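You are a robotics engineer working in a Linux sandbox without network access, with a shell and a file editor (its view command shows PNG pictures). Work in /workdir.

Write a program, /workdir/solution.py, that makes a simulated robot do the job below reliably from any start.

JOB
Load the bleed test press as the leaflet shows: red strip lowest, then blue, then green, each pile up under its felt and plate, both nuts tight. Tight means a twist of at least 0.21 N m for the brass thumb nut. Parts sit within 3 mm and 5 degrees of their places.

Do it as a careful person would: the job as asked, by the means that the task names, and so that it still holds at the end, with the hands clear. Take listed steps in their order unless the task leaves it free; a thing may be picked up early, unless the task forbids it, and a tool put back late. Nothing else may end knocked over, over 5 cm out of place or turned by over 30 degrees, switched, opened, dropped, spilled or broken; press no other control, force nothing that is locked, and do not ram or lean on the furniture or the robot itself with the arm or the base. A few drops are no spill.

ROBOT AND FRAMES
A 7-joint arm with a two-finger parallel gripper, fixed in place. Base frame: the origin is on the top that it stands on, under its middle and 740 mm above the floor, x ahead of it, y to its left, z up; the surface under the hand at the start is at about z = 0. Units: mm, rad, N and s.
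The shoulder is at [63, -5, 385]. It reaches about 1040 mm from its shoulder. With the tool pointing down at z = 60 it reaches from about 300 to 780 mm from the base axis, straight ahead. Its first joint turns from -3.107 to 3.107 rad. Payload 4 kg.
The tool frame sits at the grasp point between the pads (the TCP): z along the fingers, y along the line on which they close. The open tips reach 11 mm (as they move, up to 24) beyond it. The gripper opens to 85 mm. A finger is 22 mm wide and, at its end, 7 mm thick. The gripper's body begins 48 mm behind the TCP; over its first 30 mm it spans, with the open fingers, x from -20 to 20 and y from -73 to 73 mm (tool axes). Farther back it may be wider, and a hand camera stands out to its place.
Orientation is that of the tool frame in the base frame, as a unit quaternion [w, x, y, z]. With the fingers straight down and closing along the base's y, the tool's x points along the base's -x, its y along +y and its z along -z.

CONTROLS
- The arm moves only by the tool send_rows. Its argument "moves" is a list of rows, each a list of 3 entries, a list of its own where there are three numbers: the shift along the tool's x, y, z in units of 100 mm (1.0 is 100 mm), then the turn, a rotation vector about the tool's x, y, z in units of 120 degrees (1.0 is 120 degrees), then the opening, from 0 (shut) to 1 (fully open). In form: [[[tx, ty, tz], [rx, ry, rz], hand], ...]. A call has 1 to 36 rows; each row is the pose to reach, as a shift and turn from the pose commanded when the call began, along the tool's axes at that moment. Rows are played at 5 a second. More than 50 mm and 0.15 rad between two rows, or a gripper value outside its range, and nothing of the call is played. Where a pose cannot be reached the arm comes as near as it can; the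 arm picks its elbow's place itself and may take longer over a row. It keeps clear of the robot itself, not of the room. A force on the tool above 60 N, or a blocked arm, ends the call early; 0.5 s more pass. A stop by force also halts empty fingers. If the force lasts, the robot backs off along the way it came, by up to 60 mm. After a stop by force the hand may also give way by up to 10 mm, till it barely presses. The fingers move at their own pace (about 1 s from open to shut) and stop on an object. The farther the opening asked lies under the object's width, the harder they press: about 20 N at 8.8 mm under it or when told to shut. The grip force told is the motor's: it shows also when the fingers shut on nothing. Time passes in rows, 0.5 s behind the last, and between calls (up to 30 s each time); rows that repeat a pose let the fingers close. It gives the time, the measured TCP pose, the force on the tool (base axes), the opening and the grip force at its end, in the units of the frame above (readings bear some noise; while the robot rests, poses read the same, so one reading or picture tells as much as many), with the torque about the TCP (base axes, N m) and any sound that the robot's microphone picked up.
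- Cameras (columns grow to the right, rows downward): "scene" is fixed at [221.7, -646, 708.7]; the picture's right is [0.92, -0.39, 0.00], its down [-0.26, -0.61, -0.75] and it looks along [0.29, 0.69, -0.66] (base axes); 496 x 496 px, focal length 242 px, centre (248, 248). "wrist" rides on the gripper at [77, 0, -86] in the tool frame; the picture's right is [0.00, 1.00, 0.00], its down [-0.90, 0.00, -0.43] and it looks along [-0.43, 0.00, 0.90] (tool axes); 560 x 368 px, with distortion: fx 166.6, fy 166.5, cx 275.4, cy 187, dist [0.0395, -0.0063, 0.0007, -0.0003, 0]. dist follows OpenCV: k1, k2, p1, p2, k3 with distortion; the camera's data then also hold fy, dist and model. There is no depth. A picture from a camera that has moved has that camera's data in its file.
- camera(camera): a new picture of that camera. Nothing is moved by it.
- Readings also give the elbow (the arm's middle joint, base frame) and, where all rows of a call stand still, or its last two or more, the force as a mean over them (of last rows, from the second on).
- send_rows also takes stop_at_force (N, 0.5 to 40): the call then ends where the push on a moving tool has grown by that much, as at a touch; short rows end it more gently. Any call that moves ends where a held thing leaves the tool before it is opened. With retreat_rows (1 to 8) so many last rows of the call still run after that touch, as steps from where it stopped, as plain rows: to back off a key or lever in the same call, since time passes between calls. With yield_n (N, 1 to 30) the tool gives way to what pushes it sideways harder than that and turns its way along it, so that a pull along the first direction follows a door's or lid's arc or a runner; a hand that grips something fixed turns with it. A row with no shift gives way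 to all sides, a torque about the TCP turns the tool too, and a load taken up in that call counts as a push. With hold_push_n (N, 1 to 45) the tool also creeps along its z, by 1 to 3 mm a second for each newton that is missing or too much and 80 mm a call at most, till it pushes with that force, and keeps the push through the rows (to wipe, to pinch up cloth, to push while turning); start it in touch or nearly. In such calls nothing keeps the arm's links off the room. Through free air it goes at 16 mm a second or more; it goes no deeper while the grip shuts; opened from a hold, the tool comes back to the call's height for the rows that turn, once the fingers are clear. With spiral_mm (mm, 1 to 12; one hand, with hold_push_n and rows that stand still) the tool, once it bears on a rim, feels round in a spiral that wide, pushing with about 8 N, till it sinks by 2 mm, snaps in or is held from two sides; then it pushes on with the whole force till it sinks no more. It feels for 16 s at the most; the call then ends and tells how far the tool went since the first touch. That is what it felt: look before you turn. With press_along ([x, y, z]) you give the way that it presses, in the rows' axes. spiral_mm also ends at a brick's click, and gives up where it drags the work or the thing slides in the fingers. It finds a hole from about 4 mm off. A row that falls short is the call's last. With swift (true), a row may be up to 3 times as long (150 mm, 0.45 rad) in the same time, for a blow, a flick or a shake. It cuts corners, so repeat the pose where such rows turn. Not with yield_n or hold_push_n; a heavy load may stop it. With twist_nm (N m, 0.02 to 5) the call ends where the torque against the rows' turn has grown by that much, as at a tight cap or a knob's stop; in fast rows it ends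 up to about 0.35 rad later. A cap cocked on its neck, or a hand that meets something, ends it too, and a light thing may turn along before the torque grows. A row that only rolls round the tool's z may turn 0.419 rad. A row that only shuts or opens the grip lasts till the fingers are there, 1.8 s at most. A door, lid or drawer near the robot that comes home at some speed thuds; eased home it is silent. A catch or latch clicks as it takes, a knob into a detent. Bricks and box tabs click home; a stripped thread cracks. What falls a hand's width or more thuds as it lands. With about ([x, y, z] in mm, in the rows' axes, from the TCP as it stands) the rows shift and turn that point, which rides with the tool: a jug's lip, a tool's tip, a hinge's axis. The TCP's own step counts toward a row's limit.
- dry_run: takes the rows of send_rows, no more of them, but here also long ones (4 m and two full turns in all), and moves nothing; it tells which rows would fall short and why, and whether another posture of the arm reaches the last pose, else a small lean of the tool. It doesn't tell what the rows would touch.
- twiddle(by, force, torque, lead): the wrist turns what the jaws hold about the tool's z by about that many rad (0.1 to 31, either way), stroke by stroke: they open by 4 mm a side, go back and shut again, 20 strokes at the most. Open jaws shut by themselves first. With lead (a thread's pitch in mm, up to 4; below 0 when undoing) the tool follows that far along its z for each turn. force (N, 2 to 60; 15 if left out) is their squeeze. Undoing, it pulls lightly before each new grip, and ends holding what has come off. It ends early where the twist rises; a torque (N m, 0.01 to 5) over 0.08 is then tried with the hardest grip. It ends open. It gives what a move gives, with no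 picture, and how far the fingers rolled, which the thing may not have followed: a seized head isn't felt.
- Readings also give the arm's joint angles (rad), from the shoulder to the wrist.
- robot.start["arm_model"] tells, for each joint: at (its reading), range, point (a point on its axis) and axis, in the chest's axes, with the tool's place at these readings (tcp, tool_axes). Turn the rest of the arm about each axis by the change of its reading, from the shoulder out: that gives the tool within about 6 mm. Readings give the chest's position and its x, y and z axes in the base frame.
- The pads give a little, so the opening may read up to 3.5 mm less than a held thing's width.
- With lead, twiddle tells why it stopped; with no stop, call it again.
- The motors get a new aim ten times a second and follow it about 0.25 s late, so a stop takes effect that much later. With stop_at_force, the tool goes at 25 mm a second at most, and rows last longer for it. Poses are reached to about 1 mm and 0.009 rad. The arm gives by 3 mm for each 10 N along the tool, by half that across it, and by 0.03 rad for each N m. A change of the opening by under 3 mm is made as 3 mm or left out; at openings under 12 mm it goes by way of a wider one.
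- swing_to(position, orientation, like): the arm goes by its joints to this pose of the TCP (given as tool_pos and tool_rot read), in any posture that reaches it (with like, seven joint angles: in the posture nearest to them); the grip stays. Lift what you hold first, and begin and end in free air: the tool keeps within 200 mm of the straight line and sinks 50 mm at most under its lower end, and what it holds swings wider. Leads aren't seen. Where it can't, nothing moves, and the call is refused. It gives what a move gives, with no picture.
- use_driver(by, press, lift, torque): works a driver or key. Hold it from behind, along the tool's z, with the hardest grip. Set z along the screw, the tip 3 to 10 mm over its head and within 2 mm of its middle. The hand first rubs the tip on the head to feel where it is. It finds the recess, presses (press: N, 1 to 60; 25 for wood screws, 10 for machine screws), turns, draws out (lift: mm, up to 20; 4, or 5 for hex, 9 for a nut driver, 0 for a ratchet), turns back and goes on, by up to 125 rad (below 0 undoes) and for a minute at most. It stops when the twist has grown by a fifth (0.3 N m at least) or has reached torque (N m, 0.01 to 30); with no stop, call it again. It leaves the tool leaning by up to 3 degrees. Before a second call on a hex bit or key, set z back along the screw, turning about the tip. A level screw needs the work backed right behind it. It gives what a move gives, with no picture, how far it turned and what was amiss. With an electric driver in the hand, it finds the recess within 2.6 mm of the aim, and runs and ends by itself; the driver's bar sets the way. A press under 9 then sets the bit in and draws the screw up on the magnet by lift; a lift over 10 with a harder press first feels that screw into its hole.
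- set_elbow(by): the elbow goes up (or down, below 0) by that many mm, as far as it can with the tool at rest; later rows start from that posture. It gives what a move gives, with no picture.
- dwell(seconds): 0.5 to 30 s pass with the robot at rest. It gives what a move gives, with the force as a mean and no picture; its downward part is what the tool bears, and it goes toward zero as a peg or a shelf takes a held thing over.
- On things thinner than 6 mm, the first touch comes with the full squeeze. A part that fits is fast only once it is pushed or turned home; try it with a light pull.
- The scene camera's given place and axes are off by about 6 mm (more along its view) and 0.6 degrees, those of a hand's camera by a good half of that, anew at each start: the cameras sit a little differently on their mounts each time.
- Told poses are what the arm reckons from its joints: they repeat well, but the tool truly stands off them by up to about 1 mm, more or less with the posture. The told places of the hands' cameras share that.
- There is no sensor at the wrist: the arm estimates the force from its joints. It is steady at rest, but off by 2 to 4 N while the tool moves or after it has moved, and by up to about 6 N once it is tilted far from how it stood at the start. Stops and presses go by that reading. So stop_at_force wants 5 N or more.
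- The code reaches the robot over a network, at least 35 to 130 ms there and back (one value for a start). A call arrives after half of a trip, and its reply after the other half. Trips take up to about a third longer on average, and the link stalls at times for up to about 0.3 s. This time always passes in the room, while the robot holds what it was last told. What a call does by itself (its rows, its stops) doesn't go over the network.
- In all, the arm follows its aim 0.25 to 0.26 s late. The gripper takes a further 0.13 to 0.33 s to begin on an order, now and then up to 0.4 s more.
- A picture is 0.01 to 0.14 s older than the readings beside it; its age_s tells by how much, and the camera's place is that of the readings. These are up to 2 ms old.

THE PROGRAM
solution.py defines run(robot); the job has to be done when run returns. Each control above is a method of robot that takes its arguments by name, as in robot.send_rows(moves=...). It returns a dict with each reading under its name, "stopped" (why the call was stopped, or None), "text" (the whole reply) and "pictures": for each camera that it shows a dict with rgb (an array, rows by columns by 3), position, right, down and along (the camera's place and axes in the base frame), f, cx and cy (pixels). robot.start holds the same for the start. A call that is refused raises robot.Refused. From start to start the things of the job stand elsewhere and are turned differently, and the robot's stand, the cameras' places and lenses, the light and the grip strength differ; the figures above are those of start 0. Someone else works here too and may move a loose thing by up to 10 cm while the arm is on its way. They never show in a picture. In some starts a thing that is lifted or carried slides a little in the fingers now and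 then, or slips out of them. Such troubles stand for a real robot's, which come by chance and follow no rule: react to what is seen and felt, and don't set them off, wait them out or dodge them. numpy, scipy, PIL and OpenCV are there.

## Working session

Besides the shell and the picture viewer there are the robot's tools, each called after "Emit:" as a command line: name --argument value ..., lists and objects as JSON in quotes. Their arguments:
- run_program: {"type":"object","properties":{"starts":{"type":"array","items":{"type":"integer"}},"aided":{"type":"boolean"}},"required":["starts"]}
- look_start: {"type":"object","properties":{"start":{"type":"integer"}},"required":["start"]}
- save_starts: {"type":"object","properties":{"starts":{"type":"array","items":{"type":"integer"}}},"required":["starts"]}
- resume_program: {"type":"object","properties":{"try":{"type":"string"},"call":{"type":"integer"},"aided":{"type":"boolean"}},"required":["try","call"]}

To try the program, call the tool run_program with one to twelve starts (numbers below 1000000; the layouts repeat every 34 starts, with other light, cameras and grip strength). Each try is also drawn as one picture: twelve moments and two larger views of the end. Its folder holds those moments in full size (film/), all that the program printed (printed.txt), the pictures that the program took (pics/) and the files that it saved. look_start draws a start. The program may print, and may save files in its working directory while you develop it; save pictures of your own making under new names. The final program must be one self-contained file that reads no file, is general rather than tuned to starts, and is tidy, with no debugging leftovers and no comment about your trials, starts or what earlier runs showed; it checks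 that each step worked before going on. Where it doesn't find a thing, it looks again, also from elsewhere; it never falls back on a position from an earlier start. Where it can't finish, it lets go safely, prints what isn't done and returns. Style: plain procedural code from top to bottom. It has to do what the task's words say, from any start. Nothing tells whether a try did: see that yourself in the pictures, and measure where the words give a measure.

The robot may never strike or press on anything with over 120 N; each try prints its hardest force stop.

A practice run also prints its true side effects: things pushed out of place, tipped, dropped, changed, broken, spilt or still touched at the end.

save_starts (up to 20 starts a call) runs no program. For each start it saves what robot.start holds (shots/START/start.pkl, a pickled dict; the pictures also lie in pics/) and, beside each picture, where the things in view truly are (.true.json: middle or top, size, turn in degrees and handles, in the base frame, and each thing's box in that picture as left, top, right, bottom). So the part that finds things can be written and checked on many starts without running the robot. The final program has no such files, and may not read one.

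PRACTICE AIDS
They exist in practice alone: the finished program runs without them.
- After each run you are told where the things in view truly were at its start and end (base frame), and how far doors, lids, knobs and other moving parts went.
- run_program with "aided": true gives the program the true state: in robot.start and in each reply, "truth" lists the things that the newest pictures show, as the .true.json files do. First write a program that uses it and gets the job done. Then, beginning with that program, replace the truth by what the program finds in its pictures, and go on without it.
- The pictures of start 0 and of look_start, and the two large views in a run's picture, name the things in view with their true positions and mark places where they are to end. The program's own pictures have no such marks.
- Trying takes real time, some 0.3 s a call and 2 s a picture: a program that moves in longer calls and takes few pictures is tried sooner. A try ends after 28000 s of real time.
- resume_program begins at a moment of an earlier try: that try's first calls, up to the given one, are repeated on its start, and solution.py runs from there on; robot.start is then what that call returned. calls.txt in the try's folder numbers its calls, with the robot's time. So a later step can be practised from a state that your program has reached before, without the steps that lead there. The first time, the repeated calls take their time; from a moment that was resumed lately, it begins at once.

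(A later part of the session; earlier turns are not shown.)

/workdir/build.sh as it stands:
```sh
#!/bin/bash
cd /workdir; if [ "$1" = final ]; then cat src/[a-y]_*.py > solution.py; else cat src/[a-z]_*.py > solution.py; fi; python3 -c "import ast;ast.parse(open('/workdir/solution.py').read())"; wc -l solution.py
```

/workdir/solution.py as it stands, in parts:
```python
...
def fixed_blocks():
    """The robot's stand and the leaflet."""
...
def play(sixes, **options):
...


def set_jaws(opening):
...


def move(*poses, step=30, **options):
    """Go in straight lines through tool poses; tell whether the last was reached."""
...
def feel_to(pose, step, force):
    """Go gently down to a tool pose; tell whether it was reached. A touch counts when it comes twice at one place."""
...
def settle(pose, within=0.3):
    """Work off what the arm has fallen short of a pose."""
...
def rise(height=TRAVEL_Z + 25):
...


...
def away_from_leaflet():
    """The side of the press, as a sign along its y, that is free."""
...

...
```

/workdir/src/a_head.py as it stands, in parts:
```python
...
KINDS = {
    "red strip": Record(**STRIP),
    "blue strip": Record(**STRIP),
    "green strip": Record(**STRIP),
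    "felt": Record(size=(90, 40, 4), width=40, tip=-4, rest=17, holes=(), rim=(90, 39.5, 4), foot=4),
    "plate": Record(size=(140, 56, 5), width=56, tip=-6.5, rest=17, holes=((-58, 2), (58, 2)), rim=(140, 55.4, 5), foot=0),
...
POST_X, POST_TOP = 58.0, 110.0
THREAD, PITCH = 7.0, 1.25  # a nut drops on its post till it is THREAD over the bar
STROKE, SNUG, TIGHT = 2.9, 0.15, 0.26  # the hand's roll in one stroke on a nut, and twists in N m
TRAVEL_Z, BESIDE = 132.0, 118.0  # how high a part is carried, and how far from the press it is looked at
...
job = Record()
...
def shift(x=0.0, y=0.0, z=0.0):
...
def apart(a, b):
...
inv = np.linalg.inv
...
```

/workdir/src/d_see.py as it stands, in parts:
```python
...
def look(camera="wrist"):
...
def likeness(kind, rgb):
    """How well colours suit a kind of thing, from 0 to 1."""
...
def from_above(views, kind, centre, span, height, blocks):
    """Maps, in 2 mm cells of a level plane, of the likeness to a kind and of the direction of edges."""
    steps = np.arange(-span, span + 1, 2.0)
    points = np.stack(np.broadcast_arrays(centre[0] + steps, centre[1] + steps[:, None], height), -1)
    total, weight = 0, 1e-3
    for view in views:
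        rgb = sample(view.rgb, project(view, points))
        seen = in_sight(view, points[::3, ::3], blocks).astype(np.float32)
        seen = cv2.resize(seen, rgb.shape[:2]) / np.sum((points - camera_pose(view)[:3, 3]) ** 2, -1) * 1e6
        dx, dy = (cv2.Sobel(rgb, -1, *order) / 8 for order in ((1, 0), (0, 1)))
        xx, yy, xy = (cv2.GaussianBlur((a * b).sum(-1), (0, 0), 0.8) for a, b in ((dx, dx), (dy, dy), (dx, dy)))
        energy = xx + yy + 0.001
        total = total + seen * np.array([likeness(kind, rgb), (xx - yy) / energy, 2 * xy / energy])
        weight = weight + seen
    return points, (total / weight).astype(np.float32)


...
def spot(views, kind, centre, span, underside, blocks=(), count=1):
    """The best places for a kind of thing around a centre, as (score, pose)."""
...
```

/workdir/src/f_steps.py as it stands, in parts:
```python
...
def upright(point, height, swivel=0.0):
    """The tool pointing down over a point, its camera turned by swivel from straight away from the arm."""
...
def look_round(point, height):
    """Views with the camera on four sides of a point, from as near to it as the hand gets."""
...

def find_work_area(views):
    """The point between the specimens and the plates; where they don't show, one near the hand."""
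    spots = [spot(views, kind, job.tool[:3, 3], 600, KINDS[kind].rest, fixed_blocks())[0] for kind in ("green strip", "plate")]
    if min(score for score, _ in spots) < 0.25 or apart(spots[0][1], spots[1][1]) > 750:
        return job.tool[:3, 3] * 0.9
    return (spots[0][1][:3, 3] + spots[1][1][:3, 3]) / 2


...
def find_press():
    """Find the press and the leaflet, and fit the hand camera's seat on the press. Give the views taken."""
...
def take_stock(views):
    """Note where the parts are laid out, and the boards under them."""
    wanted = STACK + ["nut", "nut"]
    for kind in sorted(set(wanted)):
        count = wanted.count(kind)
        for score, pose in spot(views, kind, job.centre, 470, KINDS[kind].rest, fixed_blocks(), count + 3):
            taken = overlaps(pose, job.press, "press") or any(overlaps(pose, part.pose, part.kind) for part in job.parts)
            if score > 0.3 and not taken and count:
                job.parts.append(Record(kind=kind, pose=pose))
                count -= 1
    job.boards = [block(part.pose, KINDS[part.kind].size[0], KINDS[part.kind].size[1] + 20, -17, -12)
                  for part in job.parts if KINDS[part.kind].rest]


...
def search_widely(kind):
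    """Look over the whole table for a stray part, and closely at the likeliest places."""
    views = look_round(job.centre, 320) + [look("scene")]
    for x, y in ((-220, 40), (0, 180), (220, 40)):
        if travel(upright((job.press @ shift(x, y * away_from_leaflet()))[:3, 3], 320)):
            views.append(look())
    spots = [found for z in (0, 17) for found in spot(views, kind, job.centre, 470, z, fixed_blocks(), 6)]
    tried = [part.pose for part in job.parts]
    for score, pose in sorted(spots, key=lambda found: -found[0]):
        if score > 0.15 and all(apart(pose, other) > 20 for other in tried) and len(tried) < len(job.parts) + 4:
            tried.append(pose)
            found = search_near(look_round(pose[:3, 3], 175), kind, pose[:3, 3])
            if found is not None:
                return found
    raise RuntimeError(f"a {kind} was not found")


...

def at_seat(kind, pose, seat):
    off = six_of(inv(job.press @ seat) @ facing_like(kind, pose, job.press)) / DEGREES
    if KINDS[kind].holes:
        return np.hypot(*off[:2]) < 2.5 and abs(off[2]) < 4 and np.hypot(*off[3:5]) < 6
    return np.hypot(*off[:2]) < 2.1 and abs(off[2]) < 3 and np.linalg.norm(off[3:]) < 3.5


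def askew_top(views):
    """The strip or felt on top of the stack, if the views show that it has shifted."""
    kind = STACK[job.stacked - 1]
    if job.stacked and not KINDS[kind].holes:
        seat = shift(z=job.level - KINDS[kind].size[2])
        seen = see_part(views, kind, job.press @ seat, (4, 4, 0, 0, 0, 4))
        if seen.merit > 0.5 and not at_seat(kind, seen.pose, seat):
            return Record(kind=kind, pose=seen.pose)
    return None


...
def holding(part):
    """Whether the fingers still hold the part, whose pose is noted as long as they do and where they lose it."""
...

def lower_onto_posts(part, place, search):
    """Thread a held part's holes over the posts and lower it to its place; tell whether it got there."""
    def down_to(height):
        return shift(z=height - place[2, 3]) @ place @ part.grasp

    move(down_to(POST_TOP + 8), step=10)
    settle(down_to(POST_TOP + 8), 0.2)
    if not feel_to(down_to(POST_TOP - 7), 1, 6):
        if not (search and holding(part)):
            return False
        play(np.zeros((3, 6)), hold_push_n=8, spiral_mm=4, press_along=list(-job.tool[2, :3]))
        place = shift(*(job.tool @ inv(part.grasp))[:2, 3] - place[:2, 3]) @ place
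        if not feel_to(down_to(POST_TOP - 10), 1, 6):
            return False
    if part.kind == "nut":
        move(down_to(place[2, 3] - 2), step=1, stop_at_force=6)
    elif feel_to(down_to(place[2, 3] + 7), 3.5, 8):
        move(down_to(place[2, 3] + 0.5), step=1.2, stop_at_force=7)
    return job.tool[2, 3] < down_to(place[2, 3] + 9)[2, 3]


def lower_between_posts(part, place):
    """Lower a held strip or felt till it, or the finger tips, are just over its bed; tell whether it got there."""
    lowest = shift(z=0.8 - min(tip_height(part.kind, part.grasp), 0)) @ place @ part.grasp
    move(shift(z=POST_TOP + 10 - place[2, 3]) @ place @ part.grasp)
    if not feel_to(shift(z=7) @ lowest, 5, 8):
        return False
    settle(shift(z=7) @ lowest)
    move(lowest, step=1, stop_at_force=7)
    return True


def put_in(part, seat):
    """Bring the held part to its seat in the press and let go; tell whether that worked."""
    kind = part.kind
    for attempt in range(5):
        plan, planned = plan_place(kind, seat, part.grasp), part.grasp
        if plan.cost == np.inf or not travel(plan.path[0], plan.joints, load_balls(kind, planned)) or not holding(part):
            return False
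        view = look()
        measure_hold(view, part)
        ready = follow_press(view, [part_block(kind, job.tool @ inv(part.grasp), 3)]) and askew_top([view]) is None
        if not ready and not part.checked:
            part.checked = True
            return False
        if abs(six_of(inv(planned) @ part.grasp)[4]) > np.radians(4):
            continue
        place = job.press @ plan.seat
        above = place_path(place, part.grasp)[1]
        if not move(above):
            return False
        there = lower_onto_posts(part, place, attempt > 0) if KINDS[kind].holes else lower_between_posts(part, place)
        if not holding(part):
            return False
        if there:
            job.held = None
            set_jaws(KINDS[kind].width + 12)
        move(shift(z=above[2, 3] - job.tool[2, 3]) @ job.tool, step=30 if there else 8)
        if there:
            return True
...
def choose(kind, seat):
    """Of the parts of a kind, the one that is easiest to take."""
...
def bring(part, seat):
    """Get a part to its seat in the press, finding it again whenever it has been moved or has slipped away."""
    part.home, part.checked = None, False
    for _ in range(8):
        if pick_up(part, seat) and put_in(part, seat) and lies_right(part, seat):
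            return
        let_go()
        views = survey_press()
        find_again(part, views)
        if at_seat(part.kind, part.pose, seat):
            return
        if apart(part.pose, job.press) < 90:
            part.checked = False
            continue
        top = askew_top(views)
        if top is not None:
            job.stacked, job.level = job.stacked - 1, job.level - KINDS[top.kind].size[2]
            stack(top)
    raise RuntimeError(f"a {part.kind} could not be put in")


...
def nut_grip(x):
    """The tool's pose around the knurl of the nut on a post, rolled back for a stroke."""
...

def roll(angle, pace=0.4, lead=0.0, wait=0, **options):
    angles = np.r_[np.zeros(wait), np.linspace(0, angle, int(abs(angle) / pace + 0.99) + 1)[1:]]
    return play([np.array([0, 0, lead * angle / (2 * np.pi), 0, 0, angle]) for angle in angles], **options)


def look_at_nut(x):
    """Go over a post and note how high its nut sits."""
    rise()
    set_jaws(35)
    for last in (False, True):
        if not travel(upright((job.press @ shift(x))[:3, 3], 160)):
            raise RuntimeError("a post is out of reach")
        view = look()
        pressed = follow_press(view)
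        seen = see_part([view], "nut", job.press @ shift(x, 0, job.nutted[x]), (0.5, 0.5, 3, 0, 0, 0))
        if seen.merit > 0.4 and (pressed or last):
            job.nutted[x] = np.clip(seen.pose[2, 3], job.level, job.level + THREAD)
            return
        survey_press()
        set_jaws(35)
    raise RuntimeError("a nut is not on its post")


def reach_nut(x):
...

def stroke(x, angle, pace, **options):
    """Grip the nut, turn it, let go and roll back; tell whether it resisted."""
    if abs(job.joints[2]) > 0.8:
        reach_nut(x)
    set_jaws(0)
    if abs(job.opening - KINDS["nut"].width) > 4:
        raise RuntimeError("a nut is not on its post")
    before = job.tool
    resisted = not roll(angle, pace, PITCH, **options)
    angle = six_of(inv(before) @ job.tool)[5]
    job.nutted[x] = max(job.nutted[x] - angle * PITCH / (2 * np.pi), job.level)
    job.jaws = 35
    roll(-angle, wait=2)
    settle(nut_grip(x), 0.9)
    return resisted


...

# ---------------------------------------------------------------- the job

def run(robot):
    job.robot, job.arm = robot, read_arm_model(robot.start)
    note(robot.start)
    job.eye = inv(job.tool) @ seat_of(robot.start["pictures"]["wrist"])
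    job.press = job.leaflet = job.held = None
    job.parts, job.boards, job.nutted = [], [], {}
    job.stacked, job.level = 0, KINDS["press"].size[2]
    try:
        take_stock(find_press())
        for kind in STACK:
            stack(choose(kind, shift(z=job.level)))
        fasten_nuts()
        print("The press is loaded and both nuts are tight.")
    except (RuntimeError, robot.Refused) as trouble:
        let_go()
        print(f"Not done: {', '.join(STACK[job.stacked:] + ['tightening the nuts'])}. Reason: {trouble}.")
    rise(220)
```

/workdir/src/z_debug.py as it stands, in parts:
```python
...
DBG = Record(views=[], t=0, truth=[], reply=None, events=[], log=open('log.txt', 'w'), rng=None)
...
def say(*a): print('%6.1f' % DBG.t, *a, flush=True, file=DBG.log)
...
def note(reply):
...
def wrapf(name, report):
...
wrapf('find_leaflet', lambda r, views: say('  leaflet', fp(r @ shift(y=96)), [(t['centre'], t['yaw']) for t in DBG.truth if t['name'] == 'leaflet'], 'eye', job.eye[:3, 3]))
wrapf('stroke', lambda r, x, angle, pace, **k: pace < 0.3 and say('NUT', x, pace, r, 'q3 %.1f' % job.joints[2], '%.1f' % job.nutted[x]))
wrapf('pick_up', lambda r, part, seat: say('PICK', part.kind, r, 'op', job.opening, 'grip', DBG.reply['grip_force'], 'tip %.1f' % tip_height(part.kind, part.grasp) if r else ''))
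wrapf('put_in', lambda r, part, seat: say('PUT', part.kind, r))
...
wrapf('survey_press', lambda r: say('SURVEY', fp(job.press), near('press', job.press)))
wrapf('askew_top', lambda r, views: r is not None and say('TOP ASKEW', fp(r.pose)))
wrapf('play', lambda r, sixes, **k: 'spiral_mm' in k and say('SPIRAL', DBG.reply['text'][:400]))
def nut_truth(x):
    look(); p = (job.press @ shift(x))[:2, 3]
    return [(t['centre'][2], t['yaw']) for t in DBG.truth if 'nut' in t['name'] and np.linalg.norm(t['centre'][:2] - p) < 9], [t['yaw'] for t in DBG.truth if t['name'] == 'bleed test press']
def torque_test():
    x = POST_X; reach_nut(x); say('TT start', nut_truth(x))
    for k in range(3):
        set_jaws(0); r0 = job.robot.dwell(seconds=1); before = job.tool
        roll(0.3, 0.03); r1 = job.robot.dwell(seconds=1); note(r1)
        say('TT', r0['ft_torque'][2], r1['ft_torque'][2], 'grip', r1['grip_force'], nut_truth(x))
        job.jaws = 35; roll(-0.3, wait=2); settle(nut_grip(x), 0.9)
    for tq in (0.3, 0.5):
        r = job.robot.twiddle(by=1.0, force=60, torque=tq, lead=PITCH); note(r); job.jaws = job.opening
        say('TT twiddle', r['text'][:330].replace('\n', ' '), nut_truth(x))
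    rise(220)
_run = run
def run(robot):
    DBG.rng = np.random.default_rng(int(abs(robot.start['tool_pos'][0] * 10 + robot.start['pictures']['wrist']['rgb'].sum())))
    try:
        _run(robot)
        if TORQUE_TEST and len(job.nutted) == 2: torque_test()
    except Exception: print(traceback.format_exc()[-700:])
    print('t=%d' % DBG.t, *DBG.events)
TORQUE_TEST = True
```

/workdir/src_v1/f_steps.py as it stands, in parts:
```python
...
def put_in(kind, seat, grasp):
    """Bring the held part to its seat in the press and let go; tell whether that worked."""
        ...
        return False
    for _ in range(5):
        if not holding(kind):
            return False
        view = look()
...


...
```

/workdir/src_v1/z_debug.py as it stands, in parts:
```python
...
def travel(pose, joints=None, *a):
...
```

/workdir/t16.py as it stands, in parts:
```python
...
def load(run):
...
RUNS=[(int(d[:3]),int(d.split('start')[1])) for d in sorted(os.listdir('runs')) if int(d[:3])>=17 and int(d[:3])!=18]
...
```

View /workdir/pics/a.png

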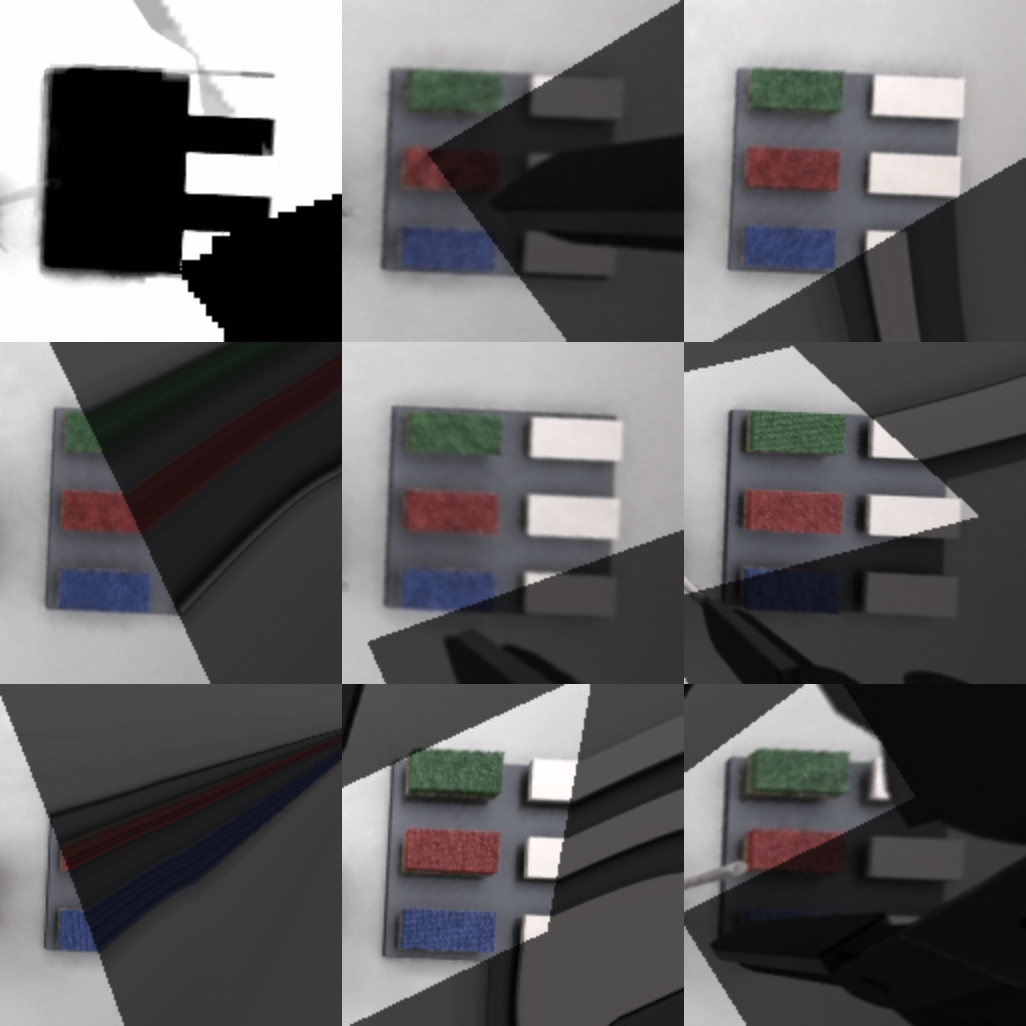

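```bash
cd /workdir && cp -r src src_v2 && python3 - <<'E'
def rep(p,a,b):
    s=open(p).read(); assert s.count(a)==1,(p,a,s.count(a)); open(p,'w').write(s.replace(a,b))
D='src/d_see.py'; F='src/f_steps.py'; A='src/a_head.py'; Z='src/z_debug.py'
rep(D,'''    total, weight = 0, 1e-3
''','''    weight = 1e-3
    total = weight * np.reshape([likeness(kind, np.ones(3)), 0, 0], (3, 1, 1))  # what no view shows counts as bare table
''')
rep(F,'''def find_work_area(views):''','''def look_about():
    """Views from high over the table, beyond both ends of the press and on its free side."""
    points = [(job.press @ shift(x, y * away_from_leaflet()))[:3, 3] for x, y in ((-220, 30), (0, 180), (220, 30))]
    points.sort(key=lambda point: np.linalg.norm(point - job.tool[:3, 3]))
    rise(220)
    return [look() for point in points if any(travel(upright(point + part * (job.centre - point), 300)) for part in (0, 0.25, 0.5))]


def find_work_area(views):''')
rep(F,'''            if score > 0.3 and not taken and count:''','''            if score > 0.35 and not taken and count:''')
rep(F,'''    views = look_round(job.centre, 320) + [look("scene")]
    for x, y in ((-220, 40), (0, 180), (220, 40)):
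        if travel(upright((job.press @ shift(x, y * away_from_leaflet()))[:3, 3], 320)):
            views.append(look())
''','''    views = look_round(job.centre, 320) + look_about() + [look("scene")]
''')
rep(F,'take_stock(find_press())','take_stock(find_press() + look_about())')
rep(F,'''def at_seat(kind, pose, seat):
''','''def at_seat(kind, pose, seat, within=2.1):
''')
rep(F,'''    return np.hypot(*off[:2]) < 2.1 and abs(off[2]) < 3 and np.linalg.norm(off[3:]) < 3.5''','''    return np.hypot(*off[:2]) < within and abs(off[2]) < 3 and np.linalg.norm(off[3:]) < within + 1.5''')
rep(F,'''def askew_top(views):
    """The strip or felt on top of the stack, if the views show that it has shifted."""''','''def askew_top(views, within):
    """The strip or felt that was put in last, if the views show that it has shifted or gone."""''')
rep(F,'''        if seen.merit > 0.5 and not at_seat(kind, seen.pose, seat):''','''        if seen.merit < 0.2 or seen.merit > 0.5 and not at_seat(kind, seen.pose, seat, within):''')
rep(F,'askew_top([view]) is None','askew_top([view], 4.5) is None')
rep(F,'top = askew_top(views)','top = askew_top(views, 2.4)')
rep(Z,"lambda r, views: r is not None and say('TOP","lambda r, views, w: r is not None and say('TOP")
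s=open(F).read()
i=s.index('def lower_onto_posts'); j=s.index('def lower_between_posts')
s=s[:i]+'''def work_down(part, place, height, step, aside):
    """Lower a held part over its place to a height, trying a little to each side where it catches on the posts.

    Give the place over which it got there, or None.
    """
    for x, y in ((0, 0), (1, 0), (-1, 0), (0, 1), (0, -1)):
        tried = place @ shift(x * aside, y * aside)
        over = tried @ shift(z=height - place[2, 3]) @ part.grasp
        if x or y:
            move(shift(z=3) @ job.tool)
            settle(shift(z=job.tool[2, 3] - over[2, 3]) @ over, 0.2)
        if feel_to(over, step, 6):
            return tried
        if not holding(part):
            break
    return None


def lower_onto_posts(part, place):
    """Thread a held part's holes over the posts and lower it to its place; tell whether it got there."""
    above = shift(z=POST_TOP + 8 - place[2, 3]) @ place @ part.grasp
    move(above, step=10)
    settle(above, 0.2)
    place = work_down(part, place, POST_TOP - 7, 1, 1.6)
    if place is not None and part.kind != "nut":
        place = work_down(part, place, place[2, 3] + 7, 3, 1.0)
    if place is not None:
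        move(shift(z=-2 if part.kind == "nut" else 0.5) @ place @ part.grasp, step=1.1, stop_at_force=6.5)
    return place is not None


'''+s[j:]
s=s.replace("for attempt in range(5):\n        plan, planned","for _ in range(5):\n        plan, planned").replace("lower_onto_posts(part, place, attempt > 0)","lower_onto_posts(part, place)")
i=s.index('def roll('); j=s.index('def look_at_nut')
s=s[:i]+'''def roll(angle, lead=0.0, wait=0):
    """Roll the tool about its own axis, following a thread's lead, after so many rows at rest."""
    angles = np.r_[np.zeros(wait), np.linspace(0, angle, int(abs(angle) / 0.4) + 2)[1:]]
    play([np.array([0, 0, lead * angle / (2 * np.pi), 0, 0, angle]) for angle in angles])


'''+s[j:]
i=s.index('def stroke('); j=s.index('# ---------------------------------------------------------------- the job')
s=s[:i]+'''def stroke(x):
    """Grip the nut, turn it, let go and roll back."""
    set_jaws(0)
    if abs(job.opening - KINDS["nut"].width) > 4:
        raise RuntimeError("a nut is not on its post")
    roll(STROKE, PITCH)
    job.nutted[x] -= STROKE * PITCH / (2 * np.pi)
    job.jaws = 35
    roll(-STROKE, wait=2)
    settle(nut_grip(x), 0.9)


def run_down(x):
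    """Turn a nut down its post till it is seen to be close over the bar."""
    for _ in range(5):
        reach_nut(x)
        close = job.nutted[x] < job.level + 2.5
        while job.nutted[x] > job.level + 1.2 and abs(job.joints[2]) < 0.8:
            stroke(x)
        if close:
            return
    raise RuntimeError("a nut does not go down its post")


def tighten(x, twist):
    """Turn a nut with a hard grip till it stands a twist; tell whether it does."""
    for _ in range(4):
        reach_nut(x)
        reply = job.robot.twiddle(by=3.5, force=20, torque=twist, lead=PITCH)
        note(reply)
        job.jaws = job.opening
        if "torque asked" in (reply["stopped"] or ""):
            return True
    return False


def fasten_nuts():
    """Run both nuts down to the bar before either is tightened, so that the bar stays level. Then try both once more."""
    for x in (POST_X, -POST_X):
        seat = shift(x, 0, job.level + THREAD)
        bring(choose("nut", seat), seat)
        job.nutted[x] = job.level + THREAD
        run_down(x)
    for twist in TWISTS:
        tight = [tighten(x, twist) for x in (POST_X, -POST_X)]
    rise()
    if not all(tight):
        raise RuntimeError("the nuts did not come tight")


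'''+s[j:]
open(F,'w').write(s)
rep(A,'''STROKE, SNUG, TIGHT = 2.9, 0.15, 0.26  # the hand's roll in one stroke on a nut, and twists in N m''','''STROKE = 2.9  # the hand's roll in one stroke on a nut
TWISTS = (0.32, 0.28)  # N m, to tighten a nut and to try it; both well over the 0.21 asked for''')
s=open(Z).read()
i=s.index("wrapf('stroke'"); j=s.index("wrapf('pick_up'")
s=s[:i]+"wrapf('tighten', lambda r, x, tw: say('NUT', x, tw, r, 'q', job.joints, DBG.reply['text'].split('fingers rolled')[-1][:24].replace('\\n', ' '), nut_truth(x) if DBG.truth else ''))\nwrapf('work_down', lambda r, part, place, h, *a: (r is None or apart(r, place) > 0.1) and say('WORK', h, None if r is None else (inv(place) @ r)[:2, 3]))\n"+s[j:]
i=s.index("def torque_test"); j=s.index("_run = run")
s=s[:i]+s[j:]
s=s.replace("        if TORQUE_TEST and len(job.nutted) == 2: torque_test()\n","").replace("TORQUE_TEST = True\n","").replace("wrapf('play', lambda r, sixes, **k: 'spiral_mm' in k and say('SPIRAL', DBG.reply['text'][:400]))\n","")
open(Z,'w').write(s)
E
./build.sh; python3 -m pyflakes solution.py | head; cat > t18.py <<'E'
from t16 import *
def one(run):
    r=load(run)
    if r is None: return ''
    vs,L=r; job.leaflet=L; job.centre=job.press[:3,3]
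    return str(run)+' '+' '.join('%.2f(%d,%d)' % (s, *p[:2, 3]) for s, p in spot(vs,'felt',job.centre,470,17,fixed_blocks(),6))
for r in Pool(2).map(one,RUNS): r and print(r)
E
python3 t18.py
```

```text
1283 solution.py
(17, 2) 0.64(743,163) 0.49(709,95) 0.49(775,233) 0.36(521,-169) 0.35(31,187) 0.34(145,-91)
(17, 6) 0.76(761,-85) 0.65(775,-9) 0.38(749,-161) 0.28(517,-519) 0.26(143,-451) 0.26(419,61)
(17, 7) 0.75(739,251) 0.74(761,177) 0.47(781,103) 0.38(25,189) 0.36(523,-217) 0.28(81,243)
(17, 9) 0.76(763,193) 0.53(773,117) 0.46(751,269) 0.37(525,-267) 0.30(415,219) 0.29(175,-3)
(19, 1) 0.69(677,295) 0.63(685,371) 0.54(669,217) 0.31(493,-137) 0.29(77,243) 0.29(451,321)
(19, 3) 0.71(749,113) 0.45(753,37) 0.29(743,187) 0.27(415,-197) 0.26(55,175) 0.25(403,303)
(19, 4) 0.75(193,745) 0.64(117,729) 0.62(269,761) 0.35(77,133) 0.30(139,133) 0.29(93,609)
(19, 9) 0.75(763,193) 0.54(773,117) 0.48(751,271) 0.36(525,-267) 0.30(415,219) 0.30(175,-3)
python3.13: No module named pyflakes
```

```bash
cd /workdir && sed -i 's/if score > 0.35 and not taken and count/if score > 0.42 and not taken and count/' src/f_steps.py && ./build.sh
```

```text
1283 solution.py
```

Emit:
run_program --starts '[2,4,5,6,7,8,10,11,12,13,14,18]' --aided true

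```text
start 2: the program ran to its end; ended at 980 s after 522 calls; force stops 0; side effects: none; picture: runs/021_start2/film.png
truly, at the start (base frame, mm): red carpet strip middle [631.0, 215.0, 23.0], turned -25.0 degrees; white felt pad middle [711.0, 93.0, 19.0], turned -25.0 degrees; clear press plate middle [176.0, 155.0, 20.0], turned -3.0 degrees; blue carpet strip middle [663.0, 286.0, 23.0], turned -25.0 degrees; white felt pad middle [743.0, 163.0, 19.0], turned -25.0 degrees; clear press plate middle [181.0, 245.0, 20.0], turned -3.0 degrees; green carpet strip middle [598.0, 144.0, 23.0], turned -25.0 degrees; white felt pad middle [776.0, 234.0, 19.0], turned -25.0 degrees; clear press plate middle [186.0, 335.0, 20.0], turned -3.0 degrees; blue pressure bar middle [423.0, 386.0, 13.0], turned 169.0 degrees; brass thumb nut middle [301.0, 238.0, 8.0], turned 87.0 degrees; brass thumb nut middle [346.0, 127.0, 8.0], turned 167.0 degrees; leaflet middle [347.0, 555.0, 133.0], turned 5.0 degrees; plate board middle [181.0, 245.0, 9.0], turned -3.0 degrees
truly, at the end (base frame, mm): red carpet strip middle [430.0, 250.0, 23.0], turned 0.0 degrees; clear press plate middle [430.0, 250.0, 75.0], turned 0.0 degrees; blue carpet strip middle [431.0, 250.0, 43.0], turned 0.0 degrees; clear press plate middle [430.0, 250.0, 55.0], turned 0.0 degrees; green carpet strip middle [431.0, 251.0, 63.0], turned 0.0 degrees; clear press plate middle [430.0, 249.0, 35.0], turned 0.0 degrees; blue pressure bar middle [430.0, 251.0, 90.0], turned -180.0 degrees; brass thumb nut middle [372.0, 250.0, 96.0], turned 62.0 degrees; brass thumb nut middle [488.0, 250.0, 95.0], turned 32.0 degrees; bleed test press middle [430.0, 250.0, 55.0], turned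 0.0 degrees; plate board middle [181.0, 245.0, 9.0], turned -3.0 degrees; leaflet middle [347.0, 555.0, 133.0], turned 5.0 degrees; specimen board middle [687.0, 189.0, 9.0], turned -25.0 degrees
The press is loaded and both nuts are tight.
t=980 green strip@361

start 4: the program ran to its end; ended at 1094 s after 548 calls; force stops 0; side effects: none; picture: runs/021_start4/film.png
truly, at the start (base frame, mm): red carpet strip middle [220.0, 623.0, 23.0], turned 102.0 degrees; white felt pad middle [270.0, 761.0, 19.0], turned 102.0 degrees; clear press plate middle [328.0, 169.0, 20.0], turned 67.0 degrees; blue carpet strip middle [144.0, 607.0, 23.0], turned 102.0 degrees; white felt pad middle [194.0, 745.0, 19.0], turned 102.0 degrees; clear press plate middle [245.0, 203.0, 20.0], turned 67.0 degrees; green carpet strip middle [296.0, 640.0, 23.0], turned 102.0 degrees; white felt pad middle [118.0, 728.0, 19.0], turned 102.0 degrees; clear press plate middle [162.0, 238.0, 20.0], turned 67.0 degrees; blue pressure bar middle [34.0, 596.0, 13.0], turned -95.0 degrees; brass thumb nut middle [118.0, 367.0, 8.0], turned 177.0 degrees; brass thumb nut middle [104.0, 496.0, 8.0], turned -83.0 degrees; bleed test press middle [200.0, 430.0, 55.0], turned 90.0 degrees; plate board middle [245.0, 203.0, 9.0], turned 67.0 degrees
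truly, at the end (base frame, mm): clear press plate middle [200.0, 426.0, 35.0], turned 89.0 degrees; blue carpet strip middle [200.0, 425.0, 43.0], turned 89.0 degrees; clear press plate middle [199.0, 425.0, 55.0], turned 89.0 degrees; green carpet strip middle [200.0, 426.0, 63.0], turned 89.0 degrees; clear press plate middle [199.0, 426.0, 75.0], turned 89.0 degrees; blue pressure bar middle [199.0, 426.0, 91.0], turned -91.0 degrees; brass thumb nut middle [198.0, 368.0, 95.0], turned 43.0 degrees; brass thumb nut middle [200.0, 484.0, 95.0], turned -165.0 degrees; bleed test press middle [199.0, 426.0, 55.0], turned 89.0 degrees; plate board middle [245.0, 203.0, 9.0], turned 67.0 degrees; leaflet middle [-114.0, 471.0, 133.0], turned 92.0 degrees; specimen board middle [207.0, 684.0, 9.0], turned 102.0 degrees
The press is loaded and both nuts are tight.
t=1094 bar@490

start 5: the program ran to its end; ended at 1087 s after 583 calls; force stops 0; side effects: none; picture: runs/021_start5/film.png
truly, at the start (base frame, mm): red carpet strip middle [550.0, 311.0, 23.0], turned 50.0 degrees; white felt pad middle [689.0, 356.0, 19.0], turned 50.0 degrees; clear press plate middle [323.0, -19.0, 20.0], turned 43.0 degrees; blue carpet strip middle [490.0, 361.0, 23.0], turned 50.0 degrees; white felt pad middle [629.0, 406.0, 19.0], turned 50.0 degrees; clear press plate middle [261.0, 46.0, 20.0], turned 43.0 degrees; green carpet strip middle [610.0, 261.0, 23.0], turned 50.0 degrees; white felt pad middle [569.0, 456.0, 19.0], turned 50.0 degrees; clear press plate middle [200.0, 112.0, 20.0], turned 43.0 degrees; blue pressure bar middle [690.0, 80.0, 13.0], turned -34.0 degrees; brass thumb nut middle [415.0, -51.0, 8.0], turned 148.0 degrees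; brass thumb nut middle [501.0, 9.0, 8.0], turned -18.0 degrees; leaflet middle [263.0, 432.0, 133.0], turned 45.0 degrees; bleed test press middle [445.0, 163.0, 55.0], turned 45.0 degrees; specimen board middle [590.0, 359.0, 9.0], turned 50.0 degrees
truly, at the end (base frame, mm): clear press plate middle [446.0, 162.0, 35.0], turned 45.0 degrees; blue carpet strip middle [445.0, 164.0, 43.0], turned 45.0 degrees; clear press plate middle [445.0, 163.0, 55.0], turned 45.0 degrees; green carpet strip middle [446.0, 163.0, 63.0], turned 45.0 degrees; clear press plate middle [445.0, 163.0, 75.0], turned 45.0 degrees; blue pressure bar middle [446.0, 163.0, 91.0], turned 45.0 degrees; brass thumb nut middle [404.0, 122.0, 96.0], turned 137.0 degrees; brass thumb nut middle [486.0, 204.0, 95.0], turned -58.0 degrees; bleed test press middle [445.0, 163.0, 55.0], turned 45.0 degrees; plate board middle [261.0, 46.0, 9.0], turned 43.0 degrees; leaflet middle [263.0, 432.0, 133.0], turned 45.0 degrees; specimen board middle [590.0, 359.0, 9.0], turned 50.0 degrees
The press is loaded and both nuts are tight.
t=1086 red strip@135 red strip@229

start 6: the program ran to its end; ended at 1181 s after 627 calls; force stops 0; side effects: none; picture: runs/021_start6/film.png
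truly, at the start (base frame, mm): red carpet strip middle [638.0, -65.0, 23.0], turned -9.0 degrees; white felt pad middle [748.0, -162.0, 19.0], turned -9.0 degrees; clear press plate middle [185.0, -235.0, 20.0], turned -6.0 degrees; blue carpet strip middle [650.0, 12.0, 23.0], turned -9.0 degrees; white felt pad middle [760.0, -85.0, 19.0], turned -9.0 degrees; clear press plate middle [195.0, -146.0, 20.0], turned -6.0 degrees; green carpet strip middle [626.0, -142.0, 23.0], turned -9.0 degrees; white felt pad middle [773.0, -7.0, 19.0], turned -9.0 degrees; clear press plate middle [204.0, -57.0, 20.0], turned -6.0 degrees; blue pressure bar middle [394.0, 25.0, 13.0], turned -14.0 degrees; brass thumb nut middle [578.0, -348.0, 8.0], turned 74.0 degrees; brass thumb nut middle [422.0, -340.0, 8.0], turned -156.0 degrees; leaflet middle [464.0, 199.0, 133.0], turned -6.0 degrees; bleed test press middle [430.0, -100.0, 55.0], turned 0.0 degrees
truly, at the end (base frame, mm): red carpet strip middle [429.0, -98.0, 23.0], turned -1.0 degrees; clear press plate middle [429.0, -96.0, 35.0], turned -1.0 degrees; blue carpet strip middle [427.0, -97.0, 43.0], turned 0.0 degrees; white felt pad middle [424.0, -96.0, 51.0], turned -1.0 degrees; clear press plate middle [430.0, -96.0, 55.0], turned -1.0 degrees; green carpet strip middle [424.0, -96.0, 63.0], turned -1.0 degrees; white felt pad middle [428.0, -98.0, 31.0], turned -1.0 degrees; clear press plate middle [430.0, -96.0, 75.0], turned -1.0 degrees; blue pressure bar middle [430.0, -95.0, 90.0], turned -1.0 degrees; brass thumb nut middle [488.0, -97.0, 95.0], turned -169.0 degrees; brass thumb nut middle [372.0, -95.0, 96.0], turned -24.0 degrees; bleed test press middle [430.0, -96.0, 55.0], turned -1.0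 degrees; plate board middle [195.0, -146.0, 9.0], turned -6.0 degrees; leaflet middle [464.0, 199.0, 133.0], turned -6.0 degrees; specimen board middle [699.0, -75.0, 9.0], turned -9.0 degrees
The press is loaded and both nuts are tight.
t=1181 blue strip@260 blue strip@348

start 7: the program ran to its end; ended at 1030 s after 541 calls; force stops 0; side effects: none; picture: runs/021_start7/film.png
truly, at the start (base frame, mm): red carpet strip middle [642.0, 143.0, 23.0], turned 16.0 degrees; white felt pad middle [782.0, 102.0, 19.0], turned 16.0 degrees; clear press plate middle [206.0, 140.0, 20.0], turned 12.0 degrees; blue carpet strip middle [620.0, 218.0, 23.0], turned 16.0 degrees; white felt pad middle [761.0, 177.0, 19.0], turned 16.0 degrees; clear press plate middle [187.0, 228.0, 20.0], turned 12.0 degrees; green carpet strip middle [663.0, 68.0, 23.0], turned 16.0 degrees; white felt pad middle [740.0, 252.0, 19.0], turned 16.0 degrees; clear press plate middle [168.0, 316.0, 20.0], turned 12.0 degrees; blue pressure bar middle [447.0, 340.0, 13.0], turned 16.0 degrees; brass thumb nut middle [469.0, 65.0, 8.0], turned -96.0 degrees; brass thumb nut middle [350.0, 24.0, 8.0], turned 170.0 degrees; bleed test press middle [430.0, 200.0, 55.0], turned 0.0 degrees; specimen board middle [701.0, 160.0, 9.0], turned 16.0 degrees
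truly, at the end (base frame, mm): red carpet strip middle [427.0, 200.0, 23.0], turned -1.0 degrees; clear press plate middle [429.0, 200.0, 75.0], turned 0.0 degrees; blue carpet strip middle [429.0, 201.0, 43.0], turned 0.0 degrees; white felt pad middle [427.0, 200.0, 31.0], turned -1.0 degrees; clear press plate middle [429.0, 200.0, 55.0], turned 0.0 degrees; green carpet strip middle [429.0, 200.0, 63.0], turned 0.0 degrees; white felt pad middle [429.0, 201.0, 51.0], turned 0.0 degrees; clear press plate middle [430.0, 200.0, 35.0], turned 0.0 degrees; blue pressure bar middle [431.0, 201.0, 90.0], turned 0.0 degrees; brass thumb nut middle [372.0, 200.0, 95.0], turned -88.0 degrees; brass thumb nut middle [488.0, 200.0, 95.0], turned 55.0 degrees; bleed test press middle [430.0, 200.0, 55.0], turned 0.0 degrees; plate board middle [187.0, 228.0, 9.0], turned 12.0 degrees; leaflet middle [470.0, 510.0, 133.0], turned 2.0 degrees; specimen board middle [701.0, 160.0, 9.0], turned 16.0 degrees
The press is loaded and both nuts are tight.
t=1030

start 8: the program ran to its end; ended at 1103 s after 595 calls; force stops 0; side effects: none; picture: runs/021_start8/film.png
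truly, at the start (base frame, mm): red carpet strip middle [306.0, 340.0, 23.0], turned -154.0 degrees; white felt pad middle [160.0, 357.0, 19.0], turned -154.0 degrees; clear press plate middle [778.0, 425.0, 20.0], turned 160.0 degrees; blue carpet strip middle [340.0, 270.0, 23.0], turned -154.0 degrees; white felt pad middle [194.0, 286.0, 19.0], turned -154.0 degrees; clear press plate middle [747.0, 340.0, 20.0], turned 160.0 degrees; green carpet strip middle [272.0, 411.0, 23.0], turned -154.0 degrees; white felt pad middle [228.0, 216.0, 19.0], turned -154.0 degrees; clear press plate middle [715.0, 256.0, 20.0], turned 160.0 degrees; blue pressure bar middle [509.0, 106.0, 13.0], turned 153.0 degrees; brass thumb nut middle [573.0, 481.0, 8.0], turned -44.0 degrees; brass thumb nut middle [465.0, 413.0, 8.0], turned 176.0 degrees; specimen board middle [250.0, 313.0, 9.0], turned -154.0 degrees; bleed test press middle [520.0, 250.0, 55.0], turned 180.0 degrees
truly, at the end (base frame, mm): white felt pad middle [520.0, 250.0, 51.0], turned -180.0 degrees; clear press plate middle [520.0, 251.0, 75.0], turned -180.0 degrees; clear press plate middle [520.0, 250.0, 55.0], turned 180.0 degrees; green carpet strip middle [520.0, 251.0, 63.0], turned -180.0 degrees; clear press plate middle [520.0, 251.0, 35.0], turned -180.0 degrees; blue pressure bar middle [521.0, 250.0, 90.0], turned 180.0 degrees; brass thumb nut middle [462.0, 250.0, 96.0], turned -120.0 degrees; brass thumb nut middle [578.0, 250.0, 95.0], turned 4.0 degrees; bleed test press middle [520.0, 250.0, 55.0], turned -180.0 degrees; specimen board middle [250.0, 313.0, 9.0], turned -154.0 degrees; leaflet middle [563.0, -66.0, 133.0], turned 179.0 degrees; plate board middle [747.0, 340.0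, 9.0], turned 160.0 degrees
The press is loaded and both nuts are tight.
t=1102 plate@463 plate@533

start 10: the program ran to its end; ended at 1050 s after 545 calls; force stops 0; side effects: none; picture: runs/021_start10/film.png
truly, at the start (base frame, mm): red carpet strip middle [589.0, 130.0, 23.0], turned 27.0 degrees; white felt pad middle [735.0, 118.0, 19.0], turned 27.0 degrees; clear press plate middle [173.0, 142.0, 20.0], turned -3.0 degrees; blue carpet strip middle [554.0, 200.0, 23.0], turned 27.0 degrees; white felt pad middle [700.0, 188.0, 19.0], turned 27.0 degrees; clear press plate middle [178.0, 232.0, 20.0], turned -3.0 degrees; green carpet strip middle [625.0, 61.0, 23.0], turned 27.0 degrees; white felt pad middle [664.0, 257.0, 19.0], turned 27.0 degrees; clear press plate middle [183.0, 322.0, 20.0], turned -3.0 degrees; blue pressure bar middle [346.0, 312.0, 13.0], turned -17.0 degrees; brass thumb nut middle [341.0, 102.0, 8.0], turned 107.0 degrees; brass thumb nut middle [245.0, 67.0, 8.0], turned -95.0 degrees; specimen board middle [644.0, 159.0, 9.0], turned 27.0 degrees; bleed test press middle [380.0, 200.0, 55.0], turned 0.0 degrees
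truly, at the end (base frame, mm): red carpet strip middle [379.0, 199.0, 23.0], turned 1.0 degrees; clear press plate middle [378.0, 199.0, 75.0], turned 1.0 degrees; blue carpet strip middle [379.0, 200.0, 43.0], turned 0.0 degrees; white felt pad middle [377.0, 199.0, 51.0], turned 0.0 degrees; clear press plate middle [378.0, 200.0, 55.0], turned 1.0 degrees; green carpet strip middle [379.0, 199.0, 63.0], turned 0.0 degrees; white felt pad middle [379.0, 199.0, 31.0], turned 0.0 degrees; clear press plate middle [378.0, 199.0, 35.0], turned 1.0 degrees; blue pressure bar middle [378.0, 200.0, 91.0], turned 1.0 degrees; brass thumb nut middle [436.0, 200.0, 95.0], turned 52.0 degrees; brass thumb nut middle [320.0, 199.0, 96.0], turned -64.0 degrees; bleed test press middle [378.0, 199.0, 55.0], turned 1.0 degrees; plate board middle [178.0, 232.0, 9.0], turned -3.0 degrees; leaflet middle [303.0, 499.0, 133.0], turned -1.0 degrees; specimen board middle [644.0, 159.0, 9.0], turned 27.0 degrees
The press is loaded and both nuts are tight.
t=1049 felt@178

start 11: the program ran to its end; ended at 805 s after 462 calls; force stops 0; side effects: none; picture: runs/021_start11/film.png
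truly, at the start (base frame, mm): red carpet strip middle [602.0, 177.0, 23.0], turned -2.0 degrees; white felt pad middle [724.0, 96.0, 19.0], turned -2.0 degrees; clear press plate middle [212.0, 133.0, 20.0], turned 10.0 degrees; blue carpet strip middle [605.0, 255.0, 23.0], turned -2.0 degrees; white felt pad middle [726.0, 174.0, 19.0], turned -2.0 degrees; clear press plate middle [195.0, 221.0, 20.0], turned 10.0 degrees; green carpet strip middle [600.0, 99.0, 23.0], turned -2.0 degrees; white felt pad middle [728.0, 252.0, 19.0], turned -2.0 degrees; clear press plate middle [179.0, 310.0, 20.0], turned 10.0 degrees; blue pressure bar middle [460.0, 338.0, 13.0], turned 4.0 degrees; brass thumb nut middle [435.0, 121.0, 8.0], turned 178.0 degrees; brass thumb nut middle [342.0, 360.0, 8.0], turned -155.0 degrees; bleed test press middle [430.0, 250.0, 55.0], turned 0.0 degrees; specimen board middle [664.0, 176.0, 9.0], turned -2.0 degrees; leaflet middle [440.0, 550.0, 133.0], turned -5.0 degrees
truly, at the end (base frame, mm): clear press plate middle [402.0, 250.0, 75.0], turned -20.0 degrees; blue carpet strip middle [402.0, 250.0, 43.0], turned -19.0 degrees; clear press plate middle [402.0, 250.0, 55.0], turned -19.0 degrees; clear press plate middle [403.0, 251.0, 35.0], turned -19.0 degrees; blue pressure bar middle [402.0, 250.0, 91.0], turned -20.0 degrees; brass thumb nut middle [348.0, 269.0, 98.0], turned 47.0 degrees; brass thumb nut middle [458.0, 231.0, 96.0], turned -58.0 degrees; bleed test press middle [403.0, 250.0, 55.0], turned -19.0 degrees; plate board middle [195.0, 221.0, 9.0], turned 10.0 degrees; leaflet middle [440.0, 550.0, 133.0], turned -5.0 degrees; specimen board middle [664.0, 176.0, 9.0], turned -2.0 degrees
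Not done: tightening the nuts. Reason: a nut is not on its post.
t=805 plate@335

start 12: the program ran to its end; ended at 830 s after 459 calls; force stops 0; side effects: none; picture: runs/021_start12/film.png
truly, at the start (base frame, mm): red carpet strip middle [46.0, -396.0, 23.0], turned 144.0 degrees; white felt pad middle [-9.0, -261.0, 19.0], turned 144.0 degrees; clear press plate middle [432.0, -615.0, 20.0], turned 152.0 degrees; blue carpet strip middle [0.0, -460.0, 23.0], turned 144.0 degrees; white felt pad middle [-54.0, -324.0, 19.0], turned 144.0 degrees; clear press plate middle [390.0, -695.0, 20.0], turned 152.0 degrees; green carpet strip middle [92.0, -333.0, 23.0], turned 144.0 degrees; white felt pad middle [-100.0, -387.0, 19.0], turned 144.0 degrees; clear press plate middle [348.0, -774.0, 20.0], turned 152.0 degrees; blue pressure bar middle [108.0, -646.0, 13.0], turned 143.0 degrees; brass thumb nut middle [239.0, -299.0, 8.0], turned -73.0 degrees; brass thumb nut middle [263.0, -417.0, 8.0], turned 68.0 degrees; bleed test press middle [191.0, -544.0, 55.0], turned 135.0 degrees; plate board middle [390.0, -695.0, 9.0], turned 152.0 degrees
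truly, at the end (base frame, mm): clear press plate middle [190.0, -544.0, 35.0], turned 135.0 degrees; blue carpet strip middle [191.0, -544.0, 43.0], turned 135.0 degrees; clear press plate middle [191.0, -545.0, 55.0], turned 135.0 degrees; clear press plate middle [191.0, -545.0, 75.0], turned 135.0 degrees; blue pressure bar middle [192.0, -544.0, 91.0], turned 135.0 degrees; brass thumb nut middle [150.0, -503.0, 97.0], turned -77.0 degrees; brass thumb nut middle [232.0, -585.0, 103.0], turned 83.0 degrees; bleed test press middle [191.0, -544.0, 55.0], turned 135.0 degrees; plate board middle [390.0, -695.0, 9.0], turned 152.0 degrees; leaflet middle [-58.0, -723.0, 133.0], turned 135.0 degrees; specimen board middle [-4.0, -360.0, 9.0], turned 144.0 degrees
Not done: tightening the nuts. Reason: a nut does not go down its post.
t=830 plate@479

start 13: the program ran to its end; ended at 1435 s after 705 calls; force stops 0; side effects: none; picture: runs/021_start13/film.png
truly, at the start (base frame, mm): red carpet strip middle [351.0, 124.0, 23.0], turned -142.0 degrees; white felt pad middle [205.0, 110.0, 19.0], turned -142.0 degrees; clear press plate middle [584.0, 444.0, 20.0], turned -119.0 degrees; blue carpet strip middle [399.0, 63.0, 23.0], turned -142.0 degrees; white felt pad middle [253.0, 48.0, 19.0], turned -142.0 degrees; clear press plate middle [663.0, 400.0, 20.0], turned -119.0 degrees; green carpet strip middle [303.0, 186.0, 23.0], turned -142.0 degrees; white felt pad middle [301.0, -14.0, 19.0], turned -142.0 degrees; clear press plate middle [742.0, 356.0, 20.0], turned -119.0 degrees; blue pressure bar middle [584.0, 51.0, 13.0], turned -123.0 degrees; brass thumb nut middle [409.0, 321.0, 8.0], turned 148.0 degrees;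 brass thumb nut middle [418.0, 233.0, 8.0], turned -109.0 degrees; bleed test press middle [545.0, 191.0, 55.0], turned -135.0 degrees; plate board middle [663.0, 400.0, 9.0], turned -119.0 degrees; specimen board middle [302.0, 86.0, 9.0], turned -142.0 degrees
truly, at the end (base frame, mm): red carpet strip middle [544.0, 192.0, 23.0], turned -135.0 degrees; clear press plate middle [544.0, 191.0, 35.0], turned -135.0 degrees; blue carpet strip middle [546.0, 192.0, 43.0], turned -135.0 degrees; white felt pad middle [543.0, 190.0, 51.0], turned -135.0 degrees; clear press plate middle [544.0, 191.0, 55.0], turned -135.0 degrees; green carpet strip middle [544.0, 191.0, 63.0], turned -135.0 degrees; clear press plate middle [545.0, 191.0, 75.0], turned -135.0 degrees; blue pressure bar middle [545.0, 191.0, 90.0], turned -135.0 degrees; brass thumb nut middle [504.0, 150.0, 96.0], turned 111.0 degrees; brass thumb nut middle [586.0, 232.0, 95.0], turned 165.0 degrees; bleed test press middle [545.0, 191.0, 55.0], turned -135.0 degrees; specimen board middle [302.0, 86.0, 9.0], turned -142.0 degrees; leaflet middle [780.0, 19.0, 133.0], turned -134.0 degrees; plate board middle [663.0, 400.0, 9.0], turned -119.0 degrees
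The press is loaded and both nuts are tight.
t=1434 red strip@146 red strip@196 felt@429 felt@487

start 14: the program ran to its end; ended at 889 s after 480 calls; force stops 0; side effects: none; picture: runs/021_start14/film.png
truly, at the start (base frame, mm): red carpet strip middle [595.0, 223.0, 23.0], turned 2.0 degrees; white felt pad middle [723.0, 150.0, 19.0], turned 2.0 degrees; clear press plate middle [189.0, 122.0, 20.0], turned 6.0 degrees; blue carpet strip middle [592.0, 301.0, 23.0], turned 2.0 degrees; white felt pad middle [719.0, 228.0, 19.0], turned 2.0 degrees; clear press plate middle [179.0, 211.0, 20.0], turned 6.0 degrees; green carpet strip middle [599.0, 145.0, 23.0], turned 2.0 degrees; white felt pad middle [716.0, 306.0, 19.0], turned 2.0 degrees; clear press plate middle [169.0, 300.0, 20.0], turned 6.0 degrees; blue pressure bar middle [550.0, -11.0, 13.0], turned -150.0 degrees; brass thumb nut middle [344.0, -19.0, 8.0], turned -3.0 degrees; brass thumb nut middle [408.0, 39.0, 8.0], turned -8.0 degrees; leaflet middle [354.0, 458.0, 133.0], turned 0.0 degrees; plate board middle [179.0, 211.0, 9.0], turned 6.0 degrees; bleed test press middle [430.0, 200.0, 55.0], turned 0.0 degrees
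truly, at the end (base frame, mm): red carpet strip middle [430.0, 199.0, 23.0], turned 0.0 degrees; white felt pad middle [428.0, 200.0, 31.0], turned -1.0 degrees; clear press plate middle [429.0, 200.0, 75.0], turned 0.0 degrees; blue carpet strip middle [429.0, 199.0, 43.0], turned 0.0 degrees; clear press plate middle [429.0, 200.0, 55.0], turned 0.0 degrees; green carpet strip middle [430.0, 200.0, 63.0], turned 0.0 degrees; white felt pad middle [430.0, 199.0, 71.0], turned 0.0 degrees; clear press plate middle [429.0, 199.0, 35.0], turned 0.0 degrees; blue pressure bar middle [430.0, 200.0, 91.0], turned 180.0 degrees; brass thumb nut middle [488.0, 199.0, 96.0], turned -59.0 degrees; brass thumb nut middle [372.0, 200.0, 95.0], turned -83.0 degrees; bleed test press middle [430.0, 199.0, 55.0], turned 0.0 degrees; leaflet middle [354.0, 458.0, 133.0], turned 0.0 degrees; plate board middle [179.0, 211.0, 9.0], turned 6.0 degrees; specimen board middle [657.0, 225.0, 9.0], turned 2.0 degrees
The press is loaded and both nuts are tight.
t=889

start 18: the program ran to its end; ended at 1105 s after 592 calls; force stops 0; side effects: none; picture: runs/021_start18/film.png
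truly, at the start (base frame, mm): red carpet strip middle [575.0, 324.0, 23.0], turned 27.0 degrees; white felt pad middle [721.0, 310.0, 19.0], turned 27.0 degrees; clear press plate middle [383.0, -88.0, 20.0], turned 38.0 degrees; blue carpet strip middle [540.0, 394.0, 23.0], turned 27.0 degrees; white felt pad middle [685.0, 380.0, 19.0], turned 27.0 degrees; clear press plate middle [327.0, -18.0, 20.0], turned 38.0 degrees; green carpet strip middle [610.0, 254.0, 23.0], turned 27.0 degrees; white felt pad middle [650.0, 450.0, 19.0], turned 27.0 degrees; clear press plate middle [272.0, 53.0, 20.0], turned 38.0 degrees; blue pressure bar middle [362.0, 253.0, 13.0], turned -120.0 degrees; brass thumb nut middle [735.0, 193.0, 8.0], turned 134.0 degrees; brass thumb nut middle [565.0, -22.0, 8.0], turned -73.0 degrees; leaflet middle [278.0, 447.0, 133.0], turned 44.0 degrees
truly, at the end (base frame, mm): clear press plate middle [445.0, 163.0, 35.0], turned 45.0 degrees; clear press plate middle [446.0, 163.0, 55.0], turned 45.0 degrees; clear press plate middle [446.0, 163.0, 75.0], turned 45.0 degrees; blue pressure bar middle [445.0, 163.0, 91.0], turned -135.0 degrees; brass thumb nut middle [405.0, 122.0, 96.0], turned 93.0 degrees; brass thumb nut middle [487.0, 204.0, 95.0], turned -136.0 degrees; bleed test press middle [446.0, 163.0, 55.0], turned 45.0 degrees; plate board middle [327.0, -18.0, 9.0], turned 38.0 degrees; leaflet middle [278.0, 447.0, 133.0], turned 44.0 degrees; specimen board middle [630.0, 352.0, 9.0], turned 27.0 degrees
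The press is loaded and both nuts are tight.
t=1104 bar@456 nut@559
```

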